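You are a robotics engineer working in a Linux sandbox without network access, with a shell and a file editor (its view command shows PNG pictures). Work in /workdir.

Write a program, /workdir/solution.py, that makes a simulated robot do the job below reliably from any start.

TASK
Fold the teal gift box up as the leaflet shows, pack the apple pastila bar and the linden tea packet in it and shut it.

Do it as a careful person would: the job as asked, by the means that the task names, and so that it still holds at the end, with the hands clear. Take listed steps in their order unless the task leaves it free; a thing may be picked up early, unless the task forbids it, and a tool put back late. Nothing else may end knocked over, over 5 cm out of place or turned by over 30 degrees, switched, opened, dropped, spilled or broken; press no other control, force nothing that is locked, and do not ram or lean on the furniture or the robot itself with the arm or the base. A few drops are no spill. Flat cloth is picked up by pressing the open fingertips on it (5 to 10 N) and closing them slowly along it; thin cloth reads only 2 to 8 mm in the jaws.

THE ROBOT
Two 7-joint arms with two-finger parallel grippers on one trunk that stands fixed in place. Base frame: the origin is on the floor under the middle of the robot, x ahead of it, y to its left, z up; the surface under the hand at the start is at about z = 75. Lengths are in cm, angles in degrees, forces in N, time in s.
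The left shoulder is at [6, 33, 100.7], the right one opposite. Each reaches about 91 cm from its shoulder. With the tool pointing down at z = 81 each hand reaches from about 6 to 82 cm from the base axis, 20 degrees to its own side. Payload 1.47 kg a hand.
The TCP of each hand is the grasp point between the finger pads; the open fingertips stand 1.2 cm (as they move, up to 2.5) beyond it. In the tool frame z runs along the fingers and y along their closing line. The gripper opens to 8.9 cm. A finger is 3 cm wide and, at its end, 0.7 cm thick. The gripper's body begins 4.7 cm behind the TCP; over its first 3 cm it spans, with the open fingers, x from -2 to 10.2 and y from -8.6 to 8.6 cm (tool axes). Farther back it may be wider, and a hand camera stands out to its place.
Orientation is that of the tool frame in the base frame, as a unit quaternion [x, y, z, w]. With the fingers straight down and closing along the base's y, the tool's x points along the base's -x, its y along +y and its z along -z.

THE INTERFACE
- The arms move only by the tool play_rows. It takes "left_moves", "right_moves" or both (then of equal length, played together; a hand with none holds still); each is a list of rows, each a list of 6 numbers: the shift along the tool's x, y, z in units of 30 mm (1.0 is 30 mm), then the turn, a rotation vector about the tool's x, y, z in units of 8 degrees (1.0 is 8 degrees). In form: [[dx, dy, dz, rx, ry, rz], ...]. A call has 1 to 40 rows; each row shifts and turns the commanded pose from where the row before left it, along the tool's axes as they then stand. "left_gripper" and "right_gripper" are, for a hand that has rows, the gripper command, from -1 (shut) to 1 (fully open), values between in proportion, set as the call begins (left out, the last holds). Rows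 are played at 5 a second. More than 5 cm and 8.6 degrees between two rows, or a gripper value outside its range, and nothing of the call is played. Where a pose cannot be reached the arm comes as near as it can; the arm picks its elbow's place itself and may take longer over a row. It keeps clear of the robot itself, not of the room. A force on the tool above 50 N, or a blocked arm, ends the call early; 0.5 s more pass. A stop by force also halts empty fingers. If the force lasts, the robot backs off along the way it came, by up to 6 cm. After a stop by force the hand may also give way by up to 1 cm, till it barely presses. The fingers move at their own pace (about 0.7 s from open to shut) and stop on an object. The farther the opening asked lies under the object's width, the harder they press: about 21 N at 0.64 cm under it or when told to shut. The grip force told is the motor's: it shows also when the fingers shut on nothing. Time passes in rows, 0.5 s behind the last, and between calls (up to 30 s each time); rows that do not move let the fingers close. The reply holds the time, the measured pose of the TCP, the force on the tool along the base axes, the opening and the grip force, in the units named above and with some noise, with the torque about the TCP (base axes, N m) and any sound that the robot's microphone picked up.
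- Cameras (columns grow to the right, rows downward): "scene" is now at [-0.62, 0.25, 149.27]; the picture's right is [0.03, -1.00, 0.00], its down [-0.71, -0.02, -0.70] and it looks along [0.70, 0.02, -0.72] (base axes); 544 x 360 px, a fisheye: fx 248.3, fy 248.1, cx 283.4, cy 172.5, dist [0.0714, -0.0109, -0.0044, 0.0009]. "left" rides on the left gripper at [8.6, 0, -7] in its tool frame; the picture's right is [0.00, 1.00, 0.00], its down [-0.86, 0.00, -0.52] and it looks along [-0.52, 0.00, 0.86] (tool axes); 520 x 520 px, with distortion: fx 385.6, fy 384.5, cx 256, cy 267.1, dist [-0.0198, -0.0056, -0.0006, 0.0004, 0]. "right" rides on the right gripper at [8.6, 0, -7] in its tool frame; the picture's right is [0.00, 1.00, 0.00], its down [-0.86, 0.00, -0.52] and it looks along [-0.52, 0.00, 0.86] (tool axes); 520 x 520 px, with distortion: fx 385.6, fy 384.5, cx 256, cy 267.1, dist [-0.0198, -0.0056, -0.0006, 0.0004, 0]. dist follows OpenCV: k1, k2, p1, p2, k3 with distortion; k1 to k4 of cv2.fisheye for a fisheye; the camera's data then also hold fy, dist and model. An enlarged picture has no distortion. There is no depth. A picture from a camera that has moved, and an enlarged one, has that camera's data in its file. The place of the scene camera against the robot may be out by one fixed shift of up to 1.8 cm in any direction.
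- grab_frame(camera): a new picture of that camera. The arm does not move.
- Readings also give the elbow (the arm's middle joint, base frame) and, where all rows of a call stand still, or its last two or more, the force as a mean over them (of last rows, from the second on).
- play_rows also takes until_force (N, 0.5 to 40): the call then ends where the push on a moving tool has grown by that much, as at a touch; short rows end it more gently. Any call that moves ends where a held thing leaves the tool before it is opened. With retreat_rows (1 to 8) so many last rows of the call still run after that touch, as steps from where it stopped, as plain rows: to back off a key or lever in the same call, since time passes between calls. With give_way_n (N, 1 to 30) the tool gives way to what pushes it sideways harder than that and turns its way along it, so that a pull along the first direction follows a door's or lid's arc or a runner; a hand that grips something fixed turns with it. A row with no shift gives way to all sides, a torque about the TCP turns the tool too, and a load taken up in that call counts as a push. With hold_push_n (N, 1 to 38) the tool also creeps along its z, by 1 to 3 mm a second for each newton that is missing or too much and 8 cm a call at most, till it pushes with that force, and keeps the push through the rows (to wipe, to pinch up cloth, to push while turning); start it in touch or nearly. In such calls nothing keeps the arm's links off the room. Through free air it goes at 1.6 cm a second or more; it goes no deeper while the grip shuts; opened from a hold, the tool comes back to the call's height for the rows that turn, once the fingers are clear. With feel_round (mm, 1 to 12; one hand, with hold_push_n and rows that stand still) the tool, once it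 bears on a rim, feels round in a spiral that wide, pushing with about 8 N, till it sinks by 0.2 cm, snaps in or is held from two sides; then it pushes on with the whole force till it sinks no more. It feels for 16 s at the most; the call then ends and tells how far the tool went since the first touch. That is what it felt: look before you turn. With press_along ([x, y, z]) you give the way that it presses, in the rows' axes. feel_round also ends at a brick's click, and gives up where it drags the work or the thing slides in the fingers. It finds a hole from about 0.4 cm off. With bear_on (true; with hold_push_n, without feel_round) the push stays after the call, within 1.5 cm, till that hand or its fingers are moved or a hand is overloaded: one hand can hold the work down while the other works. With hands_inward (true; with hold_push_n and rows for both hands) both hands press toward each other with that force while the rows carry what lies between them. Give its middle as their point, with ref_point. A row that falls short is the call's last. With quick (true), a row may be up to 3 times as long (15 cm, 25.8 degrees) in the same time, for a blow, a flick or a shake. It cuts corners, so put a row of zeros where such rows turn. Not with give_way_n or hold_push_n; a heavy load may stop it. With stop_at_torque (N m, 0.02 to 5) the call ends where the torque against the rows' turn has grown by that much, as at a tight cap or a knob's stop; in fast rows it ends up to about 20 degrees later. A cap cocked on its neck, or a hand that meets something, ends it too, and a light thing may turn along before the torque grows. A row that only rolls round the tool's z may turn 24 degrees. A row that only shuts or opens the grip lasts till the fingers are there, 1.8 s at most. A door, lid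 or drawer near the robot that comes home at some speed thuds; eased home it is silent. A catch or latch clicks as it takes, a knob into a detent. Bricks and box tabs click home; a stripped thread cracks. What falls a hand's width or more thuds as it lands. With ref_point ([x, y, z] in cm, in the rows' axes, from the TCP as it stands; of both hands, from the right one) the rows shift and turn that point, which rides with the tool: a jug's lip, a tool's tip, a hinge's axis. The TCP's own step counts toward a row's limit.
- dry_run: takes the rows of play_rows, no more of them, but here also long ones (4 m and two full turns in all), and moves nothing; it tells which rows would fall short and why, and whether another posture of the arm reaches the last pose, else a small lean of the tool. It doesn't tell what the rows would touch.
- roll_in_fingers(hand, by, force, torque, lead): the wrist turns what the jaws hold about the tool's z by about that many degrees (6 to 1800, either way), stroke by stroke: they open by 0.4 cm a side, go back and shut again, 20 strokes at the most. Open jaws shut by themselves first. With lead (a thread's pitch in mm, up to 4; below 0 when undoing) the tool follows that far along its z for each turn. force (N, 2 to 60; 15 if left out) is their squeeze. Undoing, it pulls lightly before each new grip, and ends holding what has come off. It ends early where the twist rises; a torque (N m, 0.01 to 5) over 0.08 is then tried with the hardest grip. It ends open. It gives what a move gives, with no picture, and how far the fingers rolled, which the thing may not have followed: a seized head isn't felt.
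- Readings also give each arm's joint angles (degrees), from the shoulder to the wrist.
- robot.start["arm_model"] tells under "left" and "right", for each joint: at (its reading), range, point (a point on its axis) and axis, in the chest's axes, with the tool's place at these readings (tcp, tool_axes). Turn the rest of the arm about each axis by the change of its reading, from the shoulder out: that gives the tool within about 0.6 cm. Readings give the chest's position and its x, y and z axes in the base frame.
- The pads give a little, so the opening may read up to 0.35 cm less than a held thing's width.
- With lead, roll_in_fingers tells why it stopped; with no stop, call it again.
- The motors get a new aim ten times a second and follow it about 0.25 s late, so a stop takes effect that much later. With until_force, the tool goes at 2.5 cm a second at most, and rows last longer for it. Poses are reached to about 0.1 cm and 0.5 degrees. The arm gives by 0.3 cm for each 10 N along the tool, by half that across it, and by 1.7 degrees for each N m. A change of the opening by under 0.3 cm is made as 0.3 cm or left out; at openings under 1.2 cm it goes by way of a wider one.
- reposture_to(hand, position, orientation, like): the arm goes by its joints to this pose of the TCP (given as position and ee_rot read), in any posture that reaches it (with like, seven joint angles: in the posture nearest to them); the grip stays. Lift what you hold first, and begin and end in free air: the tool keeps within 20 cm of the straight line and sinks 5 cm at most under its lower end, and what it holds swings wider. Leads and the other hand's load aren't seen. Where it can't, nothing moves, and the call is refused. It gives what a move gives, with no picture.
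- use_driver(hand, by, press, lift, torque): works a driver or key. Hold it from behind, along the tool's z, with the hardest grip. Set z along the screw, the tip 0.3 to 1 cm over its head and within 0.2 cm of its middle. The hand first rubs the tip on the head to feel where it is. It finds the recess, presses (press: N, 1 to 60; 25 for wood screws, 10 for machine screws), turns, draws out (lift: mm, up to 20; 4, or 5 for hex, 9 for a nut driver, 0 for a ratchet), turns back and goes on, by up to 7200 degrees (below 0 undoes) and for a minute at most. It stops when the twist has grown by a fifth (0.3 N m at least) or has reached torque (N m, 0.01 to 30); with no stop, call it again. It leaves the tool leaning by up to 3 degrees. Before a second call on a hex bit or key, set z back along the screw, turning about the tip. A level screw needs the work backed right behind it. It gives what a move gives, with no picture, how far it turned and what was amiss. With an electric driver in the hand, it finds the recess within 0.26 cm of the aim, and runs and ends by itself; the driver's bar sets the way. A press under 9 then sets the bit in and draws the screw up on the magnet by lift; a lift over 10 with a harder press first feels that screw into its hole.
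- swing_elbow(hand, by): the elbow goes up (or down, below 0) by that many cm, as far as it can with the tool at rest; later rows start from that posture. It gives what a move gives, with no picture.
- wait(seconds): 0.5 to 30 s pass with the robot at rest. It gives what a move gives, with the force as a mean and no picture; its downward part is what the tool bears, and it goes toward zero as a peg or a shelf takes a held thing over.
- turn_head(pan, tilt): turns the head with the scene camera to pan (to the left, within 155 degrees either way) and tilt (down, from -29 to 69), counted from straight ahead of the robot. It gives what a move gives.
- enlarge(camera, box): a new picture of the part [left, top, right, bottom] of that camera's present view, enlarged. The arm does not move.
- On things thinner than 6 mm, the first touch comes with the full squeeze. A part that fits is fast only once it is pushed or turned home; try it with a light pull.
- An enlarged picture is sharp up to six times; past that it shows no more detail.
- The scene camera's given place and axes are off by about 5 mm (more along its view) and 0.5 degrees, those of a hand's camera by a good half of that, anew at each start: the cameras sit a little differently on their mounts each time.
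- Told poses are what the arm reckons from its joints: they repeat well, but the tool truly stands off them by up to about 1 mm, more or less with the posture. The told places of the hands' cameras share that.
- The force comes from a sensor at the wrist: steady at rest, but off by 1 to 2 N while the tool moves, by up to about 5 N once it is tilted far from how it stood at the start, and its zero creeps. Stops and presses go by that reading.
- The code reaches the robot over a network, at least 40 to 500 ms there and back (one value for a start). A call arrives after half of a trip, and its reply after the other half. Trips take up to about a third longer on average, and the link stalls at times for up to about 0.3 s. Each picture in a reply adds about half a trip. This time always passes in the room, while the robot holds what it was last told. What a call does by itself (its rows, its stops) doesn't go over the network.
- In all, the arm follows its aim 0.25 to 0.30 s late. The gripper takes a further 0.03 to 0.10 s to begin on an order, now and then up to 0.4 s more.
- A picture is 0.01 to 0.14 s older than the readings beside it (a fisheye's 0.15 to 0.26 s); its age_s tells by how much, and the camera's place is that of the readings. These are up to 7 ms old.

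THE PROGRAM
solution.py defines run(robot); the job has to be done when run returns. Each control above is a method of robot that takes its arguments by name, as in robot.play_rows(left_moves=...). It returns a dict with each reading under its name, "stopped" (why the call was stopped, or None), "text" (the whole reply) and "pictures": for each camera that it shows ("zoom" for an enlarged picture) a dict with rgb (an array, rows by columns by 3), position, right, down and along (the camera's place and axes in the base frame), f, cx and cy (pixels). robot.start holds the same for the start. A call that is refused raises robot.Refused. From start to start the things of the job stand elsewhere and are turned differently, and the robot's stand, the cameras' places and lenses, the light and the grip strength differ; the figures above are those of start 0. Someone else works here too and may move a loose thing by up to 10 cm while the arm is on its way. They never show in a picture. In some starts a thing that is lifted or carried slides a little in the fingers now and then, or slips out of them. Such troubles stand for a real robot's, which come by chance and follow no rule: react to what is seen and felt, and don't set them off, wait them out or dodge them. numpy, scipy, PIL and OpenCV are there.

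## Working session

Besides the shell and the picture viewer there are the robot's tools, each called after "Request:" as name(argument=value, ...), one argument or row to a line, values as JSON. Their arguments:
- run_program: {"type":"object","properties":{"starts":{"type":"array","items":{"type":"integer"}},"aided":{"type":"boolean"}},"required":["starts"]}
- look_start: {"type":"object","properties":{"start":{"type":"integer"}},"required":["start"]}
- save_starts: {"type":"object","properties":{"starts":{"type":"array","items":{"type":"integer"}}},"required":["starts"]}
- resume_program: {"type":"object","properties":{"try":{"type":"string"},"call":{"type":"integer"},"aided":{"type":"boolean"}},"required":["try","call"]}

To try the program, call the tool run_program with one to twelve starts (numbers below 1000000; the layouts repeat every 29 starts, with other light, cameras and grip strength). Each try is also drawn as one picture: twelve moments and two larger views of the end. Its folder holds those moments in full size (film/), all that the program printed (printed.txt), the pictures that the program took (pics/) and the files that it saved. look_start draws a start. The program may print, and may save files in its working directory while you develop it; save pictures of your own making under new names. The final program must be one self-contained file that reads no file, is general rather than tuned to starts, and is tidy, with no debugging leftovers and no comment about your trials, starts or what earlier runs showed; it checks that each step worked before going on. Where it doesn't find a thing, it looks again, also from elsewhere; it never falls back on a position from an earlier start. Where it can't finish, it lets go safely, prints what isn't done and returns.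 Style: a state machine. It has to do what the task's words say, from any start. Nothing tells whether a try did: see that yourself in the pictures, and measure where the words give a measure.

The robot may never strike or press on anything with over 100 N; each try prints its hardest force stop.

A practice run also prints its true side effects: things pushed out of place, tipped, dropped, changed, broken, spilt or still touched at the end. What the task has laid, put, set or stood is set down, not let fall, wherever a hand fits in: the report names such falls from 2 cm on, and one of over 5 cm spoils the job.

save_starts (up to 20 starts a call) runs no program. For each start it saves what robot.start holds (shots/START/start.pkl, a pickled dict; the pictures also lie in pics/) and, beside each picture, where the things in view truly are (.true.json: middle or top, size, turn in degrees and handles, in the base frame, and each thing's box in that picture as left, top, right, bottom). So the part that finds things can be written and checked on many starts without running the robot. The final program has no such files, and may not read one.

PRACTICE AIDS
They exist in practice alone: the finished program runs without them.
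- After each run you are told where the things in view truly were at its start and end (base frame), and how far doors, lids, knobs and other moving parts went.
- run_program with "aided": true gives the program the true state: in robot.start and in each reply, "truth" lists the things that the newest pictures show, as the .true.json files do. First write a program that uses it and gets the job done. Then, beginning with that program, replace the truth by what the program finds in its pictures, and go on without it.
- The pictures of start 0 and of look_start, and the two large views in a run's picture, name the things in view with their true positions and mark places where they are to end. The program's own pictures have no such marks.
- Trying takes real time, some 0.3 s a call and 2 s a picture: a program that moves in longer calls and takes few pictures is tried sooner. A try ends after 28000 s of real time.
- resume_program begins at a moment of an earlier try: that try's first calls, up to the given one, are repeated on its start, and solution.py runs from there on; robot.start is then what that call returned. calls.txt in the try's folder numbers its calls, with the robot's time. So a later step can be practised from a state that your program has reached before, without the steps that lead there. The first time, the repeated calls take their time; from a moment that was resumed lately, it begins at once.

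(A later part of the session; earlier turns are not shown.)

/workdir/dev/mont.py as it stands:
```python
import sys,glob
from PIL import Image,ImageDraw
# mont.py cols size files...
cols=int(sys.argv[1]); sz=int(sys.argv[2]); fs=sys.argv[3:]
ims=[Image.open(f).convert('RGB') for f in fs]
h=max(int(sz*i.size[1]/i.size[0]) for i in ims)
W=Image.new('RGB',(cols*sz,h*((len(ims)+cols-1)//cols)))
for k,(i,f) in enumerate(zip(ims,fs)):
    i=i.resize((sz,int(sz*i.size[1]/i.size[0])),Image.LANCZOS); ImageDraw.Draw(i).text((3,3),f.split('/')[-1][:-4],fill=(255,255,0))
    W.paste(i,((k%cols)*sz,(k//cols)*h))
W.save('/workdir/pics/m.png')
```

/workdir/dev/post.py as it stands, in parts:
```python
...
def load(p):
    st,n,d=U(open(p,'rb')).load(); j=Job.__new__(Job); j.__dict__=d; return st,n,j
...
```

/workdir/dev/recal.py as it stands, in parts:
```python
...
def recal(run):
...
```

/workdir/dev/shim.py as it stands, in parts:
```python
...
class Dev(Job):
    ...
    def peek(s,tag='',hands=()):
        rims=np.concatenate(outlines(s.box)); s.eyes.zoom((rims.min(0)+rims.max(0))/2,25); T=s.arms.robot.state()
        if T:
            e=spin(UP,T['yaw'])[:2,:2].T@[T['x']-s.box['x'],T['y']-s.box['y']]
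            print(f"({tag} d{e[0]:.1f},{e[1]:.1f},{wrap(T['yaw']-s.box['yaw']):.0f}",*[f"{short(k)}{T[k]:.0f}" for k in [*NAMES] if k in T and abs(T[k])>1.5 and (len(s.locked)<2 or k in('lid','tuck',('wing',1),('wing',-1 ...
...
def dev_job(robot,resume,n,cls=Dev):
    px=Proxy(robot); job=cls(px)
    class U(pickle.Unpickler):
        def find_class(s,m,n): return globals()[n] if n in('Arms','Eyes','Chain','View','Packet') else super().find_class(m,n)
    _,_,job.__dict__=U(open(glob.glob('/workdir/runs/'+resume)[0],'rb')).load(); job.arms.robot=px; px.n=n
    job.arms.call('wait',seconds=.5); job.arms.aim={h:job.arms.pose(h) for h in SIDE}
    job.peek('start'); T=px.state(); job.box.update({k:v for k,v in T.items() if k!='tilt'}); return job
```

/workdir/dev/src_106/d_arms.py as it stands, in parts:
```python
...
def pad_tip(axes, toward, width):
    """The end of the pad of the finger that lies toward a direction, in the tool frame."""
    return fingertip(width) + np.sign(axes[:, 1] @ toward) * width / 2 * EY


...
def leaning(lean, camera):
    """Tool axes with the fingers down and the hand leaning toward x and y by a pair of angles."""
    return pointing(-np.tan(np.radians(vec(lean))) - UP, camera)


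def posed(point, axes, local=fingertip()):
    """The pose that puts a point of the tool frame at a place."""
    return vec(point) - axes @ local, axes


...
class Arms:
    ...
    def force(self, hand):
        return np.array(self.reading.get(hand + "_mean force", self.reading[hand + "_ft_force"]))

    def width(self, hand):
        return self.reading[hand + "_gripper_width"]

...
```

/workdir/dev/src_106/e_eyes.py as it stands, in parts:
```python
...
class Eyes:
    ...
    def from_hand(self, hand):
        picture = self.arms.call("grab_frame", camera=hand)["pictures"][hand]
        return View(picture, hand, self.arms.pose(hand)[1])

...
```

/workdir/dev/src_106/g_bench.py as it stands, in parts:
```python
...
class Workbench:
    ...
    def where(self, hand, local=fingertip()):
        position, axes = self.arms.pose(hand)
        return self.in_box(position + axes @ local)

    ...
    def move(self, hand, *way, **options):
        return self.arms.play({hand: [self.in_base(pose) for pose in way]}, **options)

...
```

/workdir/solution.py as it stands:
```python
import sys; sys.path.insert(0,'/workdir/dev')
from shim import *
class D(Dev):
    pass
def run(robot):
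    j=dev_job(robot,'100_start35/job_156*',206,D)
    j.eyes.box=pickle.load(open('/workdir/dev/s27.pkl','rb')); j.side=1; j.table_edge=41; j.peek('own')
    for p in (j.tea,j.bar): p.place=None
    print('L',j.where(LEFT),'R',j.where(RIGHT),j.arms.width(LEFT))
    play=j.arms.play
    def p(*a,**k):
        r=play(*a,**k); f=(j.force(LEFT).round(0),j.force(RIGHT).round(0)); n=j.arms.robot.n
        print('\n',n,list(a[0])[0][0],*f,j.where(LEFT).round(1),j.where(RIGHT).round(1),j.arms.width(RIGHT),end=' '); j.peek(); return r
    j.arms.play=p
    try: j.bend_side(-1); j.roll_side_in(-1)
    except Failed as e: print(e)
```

```bash
cd /workdir; for r in 090 091 092 093; do echo == $r; cat runs/${r}_*/printed.txt | cut -c1-700 | tail -12; done; cat runs/093_*/solution.py
```

```text
== 090
 329 r [ 0.1  2.7 17.2] w 0.0 ( d-0.1,0.5,-0 lid21 T59 Rw172 Lw103 t2 l[0. 0. 0.] r[ 1.  0. -1.]) 
 332 r [ 0.2  0.8 14. ] w 4.36 ( d-0.1,0.5,1 lid22 T88 Rw172 Lw103 t1 l[ 1. -1. -5.] r[-0.  2.  3.]) 
 334 l [ 4.9  2.7 11. ] w 5.26 ( d-0.1,0.4,1 lid24 T86 Rw134 Lw103  l[ 1. -0.  0.] r[1. 0. 1.]) 
 336 l [19.7  2.7 10.9] w 5.26 ( d-0.1,0.4,1 lid24 T86 Rw103 Lw103  l[ 0. -0.  0.] r[1. 0. 1.]) 
 339 l [-0.6  8.9  2.4] w 0.0 ( d-0.1,0.4,1 lid24 T85 Rw103 Lw103  l[ 0.  1. -1.] r[ 2. -0.  0.]) 
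 341 l [-0.7  6.   2.4] w 0.0 ( d-0.2,-0.3,-0 lid20 T95 Rw103 Lw103  l[-1.  3.  0.] r[ 1. -1.  1.]) 
 343 r [ 0.1  0.8 12.9] w 4.39 ( d-0.2,-0.3,-0 lid25 T115 Rw103 Lw103  l[-1.  4.  0.] r[ 1. -3.  4.]) 
 345 r [-0.1 -2.3  8.2] w 4.36 ( d-0.2,-0.3,-0 lid70 T115 Rw103 Lw103 t2 l[0. 5. 0.] r[ 0. -5.  4.]) 
 347 r [ 0.  -2.6  8.9] w 4.57 ( d-0.1,-0.4,-0 lid65 T107 Rw103 Lw103  l[-0.  2. -1.] r[-0. -3.  7.]) [349 stop: left tool] 
 350 r [ 0.  -2.6  7.3] w 4.21 ( d-0.2,-0.5,-0 lid88 T91 Rw103 Lw103  l[ 0.  1. -1.] r[0. 0. 1.]) 
 353 l [15.3  8.9  8.4] w 0.0 ( d-0.2,-0.5,-0 lid88 T91 Rw103 Lw103  l[-0.  1. -1.] r[ 0.  0. -2.]) [356 right hand out on: row 1] 
#357 press_lid F89 B89 L89: real 357s
== 091
 383 r [ 0.2  2.1 14.1] w 4.39 ( d-0.1,0.2,-0 lid17 T97 Rw172 Lw103  l[-1. -1.  4.] r[1. 1. 2.]) 
 385 l [ 5.   3.7 11.3] w 5.15 ( d-0.4,2.0,0 lid32 T67 Rw136 Lw103  l[ 1. -0. -1.] r[ 0.  0. -1.]) 
 387 l [19.9  3.7 11.3] w 5.15 ( d-0.4,2.1,1 lid33 T63 Rw103 Lw103  l[ 1.  0. -0.] r[ 0.  0. -2.]) 
 390 l [-0.5  9.   2.3] w 0.0 ( d-0.4,2.1,1 lid34 T61 Rw103 Lw103  l[ 0.  1. -1.] r[ 1.  0. -2.]) 
 392 l [-0.5  5.9  2.3] w 0.0 ( d-0.5,-0.5,-2 lid35 T60 Rw103 Lw103  l[ 0.  1. -1.] r[ 1.  1. -2.]) 
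 394 r [ 0.   2.2 13.5] w 4.36 ( d-0.5,-0.5,-2 lid35 T60 Rw103 Lw103  l[ 0.  1. -1.] r[ 1.  0. -2.]) 
 396 r [ 0.1 -2.   8.1] w 4.32 ( d-0.5,-0.5,-2 lid85 T58 Rw103 Lw103  l[ 0.  1. -1.] r[-0. -0.  4.]) 
 398 r [ 0.1 -2.3  8.6] w 4.36 ( d-0.5,-0.5,-2 lid75 T58 Rw103 Lw103  l[ 0.  1. -1.] r[0. 0. 0.]) 
 400 r [ 0.  -2.6  7.6] w 4.36 ( d-0.5,-0.6,-2 lid85 T57 Rw103 Lw103  l[ 0.  1. -1.] r[-1.  1.  2.]) 
 403 l [15.5  9.   8.3] w 0.0 ( d-0.5,-0.6,-2 lid54 T57 Rw103 Lw103  l[ 0.  1. -1.] r[-0.  0. -1.]) [406 right hand out on: row 1] <407 a0.74 moved1.4> Trouble in shutting the lid: the lid's flaps did not go into the box.

#407 recover F89 B89 L44: real 339s
== 092
 337 l [ 4.9  3.6 11.3] w 5.15 ( d-0.2,0.6,0 lid15 T100 Rw134 Lw103  l[ 1. -0.  0.] r[1. 1. 1.]) 
 339 l [19.8  3.5 11.3] w 5.15 ( d-0.2,0.6,0 lid15 T100 Rw103 Lw103  l[ 0. -0.  0.] r[1. 0. 1.]) 
 342 l [-0.6  8.9  2.4] w 0.0 ( d-0.3,0.6,0 lid16 T100 Rw103 Lw103  l[ 0.  1. -1.] r[ 1. -0.  1.]) [344 stop: left tool] 
 345 l [-0.5  6.   2.3] w 0.0 ( d-0.3,-0.4,-1 lid11 T105 Rw103 Lw103  l[-1.  2. -0.] r[ 1. -1.  1.]) 
 347 r [ 0.1  1.9 13.7] w 4.36 ( d-0.3,-0.4,-1 lid12 T112 Rw103 Lw103  l[-0.  2. -1.] r[ 0. -1.  2.]) 
 349 r [ 0.  -2.4  8.6] w 4.43 ( d-0.3,-0.3,-0 lid59 T115 Rw103 Lw103  l[-0.  3. -0.] r[ 0. -3.  5.]) 
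 351 r [ 0.  -2.8  9.2] w 4.39 ( d-0.3,-0.4,-0 lid63 T106 Rw103 Lw103  l[-0.  1. -0.] r[-0. -1.  5.]) [353 stop: left tool] 
 354 r [ 0.1 -2.6  7.4] w 4.25 ( d-0.2,-0.4,-0 lid85 T94 Rw103 Lw103  l[-0.  1. -1.] r[2. 0. 2.]) 
 357 l [15.5  9.1  8.4] w 0.0 ( d-0.2,-0.4,-0 lid85 T94 Rw103 Lw103  l[-0.  1. -1.] r[ 0.  0. -2.]) [360 right hand out on: row 1] 
#361 press_lid F89 B89 L87: 
 363 r [-0.  -3.5  9.1] w 0.0 ( d-0.1,0.2,-0 lid85 T94 Rw103 Lw103  l[-0. -0. -0.] r[-0.  0.  0.]) The box is folded, packed and shut.
real 285s
== 093
 397 l [ 5.1  3.2 11. ] w 5.15 j4 120.1 ( d-0.1,0.5,0 lid22 T92 Rw134 Lw103  l[ 1. -0.  0.] r[ 1. -0.  1.]) 
 399 l [19.8  3.1 11.1] w 5.15 j4 114.8 ( d-0.1,0.6,0 lid22 T92 Rw103 Lw103  l[ 0. -0.  0.] r[ 1. -0.  1.]) 
 402 l [-0.6  8.9  2.3] w 0.0 j4 139.7 ( d-0.1,0.6,0 lid23 T95 Rw103 Lw103  l[-0.  1. -1.] r[ 1. -1.  1.]) 
 404 l [-0.5  6.1  2.3] w 0.0 j4 135.1 ( d-0.1,-0.3,0 lid18 T104 Rw103 Lw103  l[-0.  4.  0.] r[ 1. -2.  1.]) 
 406 r [ 0.1  1.3 13.3] w 4.25 j4 122.9 ( d-0.1,-0.3,0 lid22 T115 Rw103 Lw103  l[0. 4. 1.] r[ 0. -3.  4.]) 
 408 r [-0.1 -2.3  8.2] w 4.21 j4 69.0 ( d-0.2,-0.3,-0 lid71 T115 Rw103 Lw103 t2 l[-0.  6.  1.] r[ 0. -5.  4.]) 
 410 r [ 0.1 -2.7  8.9] w 4.43 j4 104.0 ( d-0.1,-0.4,-0 lid66 T104 Rw103 Lw103  l[ 0.  3. -1.] r[ 0. -4.  6.]) [412 stop: left tool] 
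 413 r [ 0.1 -2.5  7.3] w 4.21 j4 115.4 ( d-0.1,-0.5,-0 lid88 T92 Rw103 Lw103  l[ 0.  1. -1.] r[ 0. -0.  1.]) 
 416 l [15.5  8.9  8.3] w 0.0 j4 158.9 ( d-0.1,-0.5,-0 lid88 T92 Rw103 Lw103  l[-0.  1. -1.] r[ 1. -0. -1.]) 
#419 press_lid F89 B89 L95: 
 421 r [ 0.1 -3.5  9. ] w 0.0 j4 103.2 ( d-0.0,0.2,0 lid88 T92 Rw103 Lw103  l[-0.  0. -0.] r[-0.  0.  1.]) The box is folded, packed and shut.
real 567s
import sys; sys.path.insert(0,'/workdir/dev')
import shim
from shim import *
class D(Dev):
    def move(s,hand,*w,**o):
        r=super().move(hand,*w,**o); print('\n',s.arms.robot.n,hand[0],s.where(hand).round(1),'w',s.arms.width(hand),'j4',s.arms.joints(hand)[3],end=' '); s.peek('',SIDE); return r
def run(robot):
    dev_run(robot,resume='088_start11/job_345*',cls=D,stop='recover')
```

```bash
cd /workdir
cat > solution.py <<'EOF'
import sys; sys.path.insert(0,'/workdir/dev')
from shim import *
def run(robot):
    print(robot.start['text'][:900])
    j=dev_job(robot,'100_start35/job_156*',226)
    j.eyes.box=pickle.load(open('/workdir/dev/s27.pkl','rb')); j.side=1
    def show():
        print('\n',j.force(RIGHT).round(0),j.where(RIGHT).round(2),j.arms.width(RIGHT),j.arms.reading['right_grasp_force'],end=' '); j.peek()
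    show(); j.eyes.from_hand(RIGHT)
    for w in (1.5,0):
        ax=leaning((0,0),-EY); j.move(RIGHT,posed(-9.05*EX+UP,ax,pad_tip(ax,-EX,max(w,1))),width=w,step=.3,still=4); show()
    j.eyes.from_hand(RIGHT)
EOF
```

```text
(no output)
```

Request:
resume_program(
  try="runs/106_start27",
  call=226,
  aided=true,
)

```text
start 27: the program ran to its end; ended at 455 s after 9 calls; force stops 0; side effects: gift right front ear is still touched; gift right back ear is still touched; gift left side is still touched; gift left inner is still touched; picture: runs/109_start27/film.png
truly, at the start (base frame, cm): teal gift box middle [53.0, -8.0, 75.1], turned -76.0 degrees; apple pastila bar middle [63.1, 27.8, 75.9], turned 127.0 degrees; teal gift box inside top [53.3, -7.9, 75.3], turned -76.0 degrees; linden tea packet middle [58.9, -42.9, 75.9], turned 94.0 degrees; teal gift box left inner wall middle [48.5, 10.4, 75.1], turned to 0.0 degrees (shut 90.0, open 0.0); teal gift box right front ear middle [47.3, -20.5, 75.1], turned to -0.0 degrees (shut 90.0, open 0.0); teal gift box left wall top middle [49.3, 7.1, 75.1], turned to 0.0 degrees (shut 90.0, open 0.0); teal gift box left outer wall middle [50.1, 3.7, 75.1], turned to -0.0 degrees (shut 90.0, open 0.0); teal gift box left front ear middle [42.2, 0.6, 75.1], turned to -0.0 degrees (shut 90.0, open 0.0); teal gift box front wall middle [44.7, -10.0, 75.1], turned to 0.0 degrees (shut 90.0, open 0.0); teal gift box right outer wall middle [55.8, -19.7, 75.1], turned to -0.0 degrees (shut 90.0, open 0.0); teal gift box left back ear middle [58.6, 4.5, 75.1], turned to 0.0 degrees (shut 90.0, open 0.0); teal gift box right wall top middle [56.6, -23.1, 75.1], turned to 0.0 degrees (shut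 90.0, open 0.0); teal gift box right inner wall middle [57.4, -26.4, 75.1], turned to 0.0 degrees (shut 90.0, open 0.0); teal gift box left lid wing middle [67.1, 5.7, 75.1], turned to 0.0 degrees (shut 90.0, open 0.0); teal gift box right back ear middle [63.7, -16.6, 75.1], turned to 0.0 degrees (shut 90.0, open 0.0)
truly, at the end (base frame, cm): teal gift box middle [50.4, -1.2, 77.8], turned 89.0 degrees; apple pastila bar middle [63.1, 27.8, 75.9], turned 127.0 degrees; linden tea packet middle [58.9, -42.9, 75.9], turned 94.0 degrees; teal gift box left inner wall middle [50.4, -9.1, 78.8], turned to 64.7 degrees (shut 90.0, open 0.0); teal gift box left outer wall middle [50.4, -10.6, 78.1], turned to 89.1 degrees (shut 90.0, open 0.0); teal gift box left front ear middle [53.3, -10.3, 78.1], turned to 89.5 degrees (shut 90.0, open 0.0); teal gift box right back ear middle [47.4, 6.9, 83.5], turned to 66.1 degrees (shut 90.0, open 0.0); teal gift box left wall top middle [50.4, -11.3, 81.2], turned to 96.7 degrees (shut 90.0, open 0.0); teal gift box right front ear middle [53.6, 6.6, 83.4], turned to 72.3 degrees (shut 90.0, open 0.0); teal gift box right outer wall middle [50.6, 10.2, 81.5], turned to 0.5 degrees (shut 90.0, open 0.0); teal gift box right wall top middle [50.6, 13.5, 82.5], turned to 0.1 degrees (shut 90.0, open 0.0); teal gift box right inner wall middle [50.6, 16.8, 83.6], turned to 0.0 degrees (shut 90.0, open 0.0); teal gift box front wall middle [55.8, -2.2, 80.8], turned to 91.1 degrees (shut 90.0, open 0.0); teal gift box back wall middle [45.1, -2.1, 80.8], turned to 91.0 degrees (shut 90.0, open 0.0); teal gift box right lid wing middle [42.6, 5.1, 91.2], turned to 0.4 degrees (shut 90.0, open 0.0); teal gift box left lid wing middle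 [42.4, -14.0, 85.1], turned to 0.0 degrees (shut 90.0, open 0.0)
truly, parts that move: teal gift box left inner wall turns from 90 (shut) to 0 (open) degrees: 0 at the start, 0 to 64.7 on the way, 64.7 at the end; teal gift box right front ear turns from 90 (shut) to 0 (open) degrees: -0 at the start, -0 to 102 on the way, 72.3 at the end; teal gift box left wall top turns from 90 (shut) to 0 (open) degrees: 0 at the start, 0 to 99.1 on the way, 96.7 at the end; teal gift box left outer wall turns from 90 (shut) to 0 (open) degrees: -0 at the start, -0 to 90.4 on the way, 89.1 at the end; teal gift box left front ear turns from 90 (shut) to 0 (open) degrees: -0 at the start, -0 to 90.1 on the way, 89.5 at the end; teal gift box front wall turns from 90 (shut) to 0 (open) degrees: 0 at the start, 0 to 91.3 on the way, 91.1 at the end; teal gift box right outer wall turns from 90 (shut) to 0 (open) degrees: -0 at the start, -0 to 7.7 on the way, 0.5 at the end; teal gift box left back ear turns from 90 (shut) to 0 (open) degrees: 0 at the start, 0 to 100.1 on the way, 89.5 at the end
clock: 448.7
left_position: [50.13, 8.19, 85.48]
left_ee_rot: [1.0, -0.003, 0.001, 0.002]
left_ft_force: [-0.3, 0.1, -0.5]
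left_mean force: [-0.24, 0.16, -0.44]
left_moment: [-0.01, -0.04, 0.01]
left_gripper_width: 2.99
left_grasp_force: 0.1
left_joint angles: [26.5, 14.9, 2.8, 117.9, -0.8, 47.1, 29.5]
left_elbow: [17.11, 27.11, 127.7]
right_position: [50.59, -7.74, 79.51]
right_ee_rot: [1.0, 0.001, 0.006, -0.003]
right_ft_force: [-1.0, 5.2, 13.7]
right_mean force: [-1.03, 5.29, 14.25]
right_moment: [-0.12, -0.15, 0.0]
right_gripper_width: 4.52
right_grasp_force: 18.2
right_joint angles: [-8.0, 28.1, 39.2, 118.2, -26.6, 41.7, 47.9]
right_elbow: [23.69, -32.11, 124.59]
right joints allow a turn about the tool's z of: [180.0, -250.0]
chest position: [-0.01, 0.01, 100.7]
chest axes: [[1.0, 0.0, 0.0003], [0.0, 1.0, -0.0001], [-0.0003, 0.0001, 1.0]]
head pan, tilt: [0.1, 52.0]
(start d-0.7,0.1,-0 F91 B91 Rfe87 Rbe91 Lfe90 Lbe90 Lo89 Lt98 Li64 ) 
 [ 5.  1. 14.] [-7.27 -0.27  2.09] 4.52 17.9 ( d-0.0,-0.1,0 F91 B91 Rfe87 Rbe91 Lfe90 Lbe90 Lo89 Lt98 Li64 ) 
 [ 1. -2.  8.] [-8.68 -0.14  0.65] 5.43 14.0 ( d-0.6,-0.1,-0 F91 B91 Rfe74 Rbe68 Lfe90 Lo89 Lt97 Li64 t17) 
 [ 3. -2.  7.] [-8.78 -0.1   0.62] 5.43 14.2 ( d-0.7,-0.1,-0 F91 B91 Rfe72 Rbe66 Lfe90 Lo89 Lt97 Li64 t18)
```

```bash
cd /workdir; ls runs/109_start27/pics/*.png | tail; python3 dev/mont.py 2 760 $(ls runs/109_start27/pics/*.png | tail -6 | sed -n '2p;3p;5p;6p')
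```

```text
runs/109_start27/pics/272_zoom.png
runs/109_start27/pics/273_zoom.png
runs/109_start27/pics/274_right.png
runs/109_start27/pics/276_zoom.png
runs/109_start27/pics/278_zoom.png
runs/109_start27/pics/279_right.png
```

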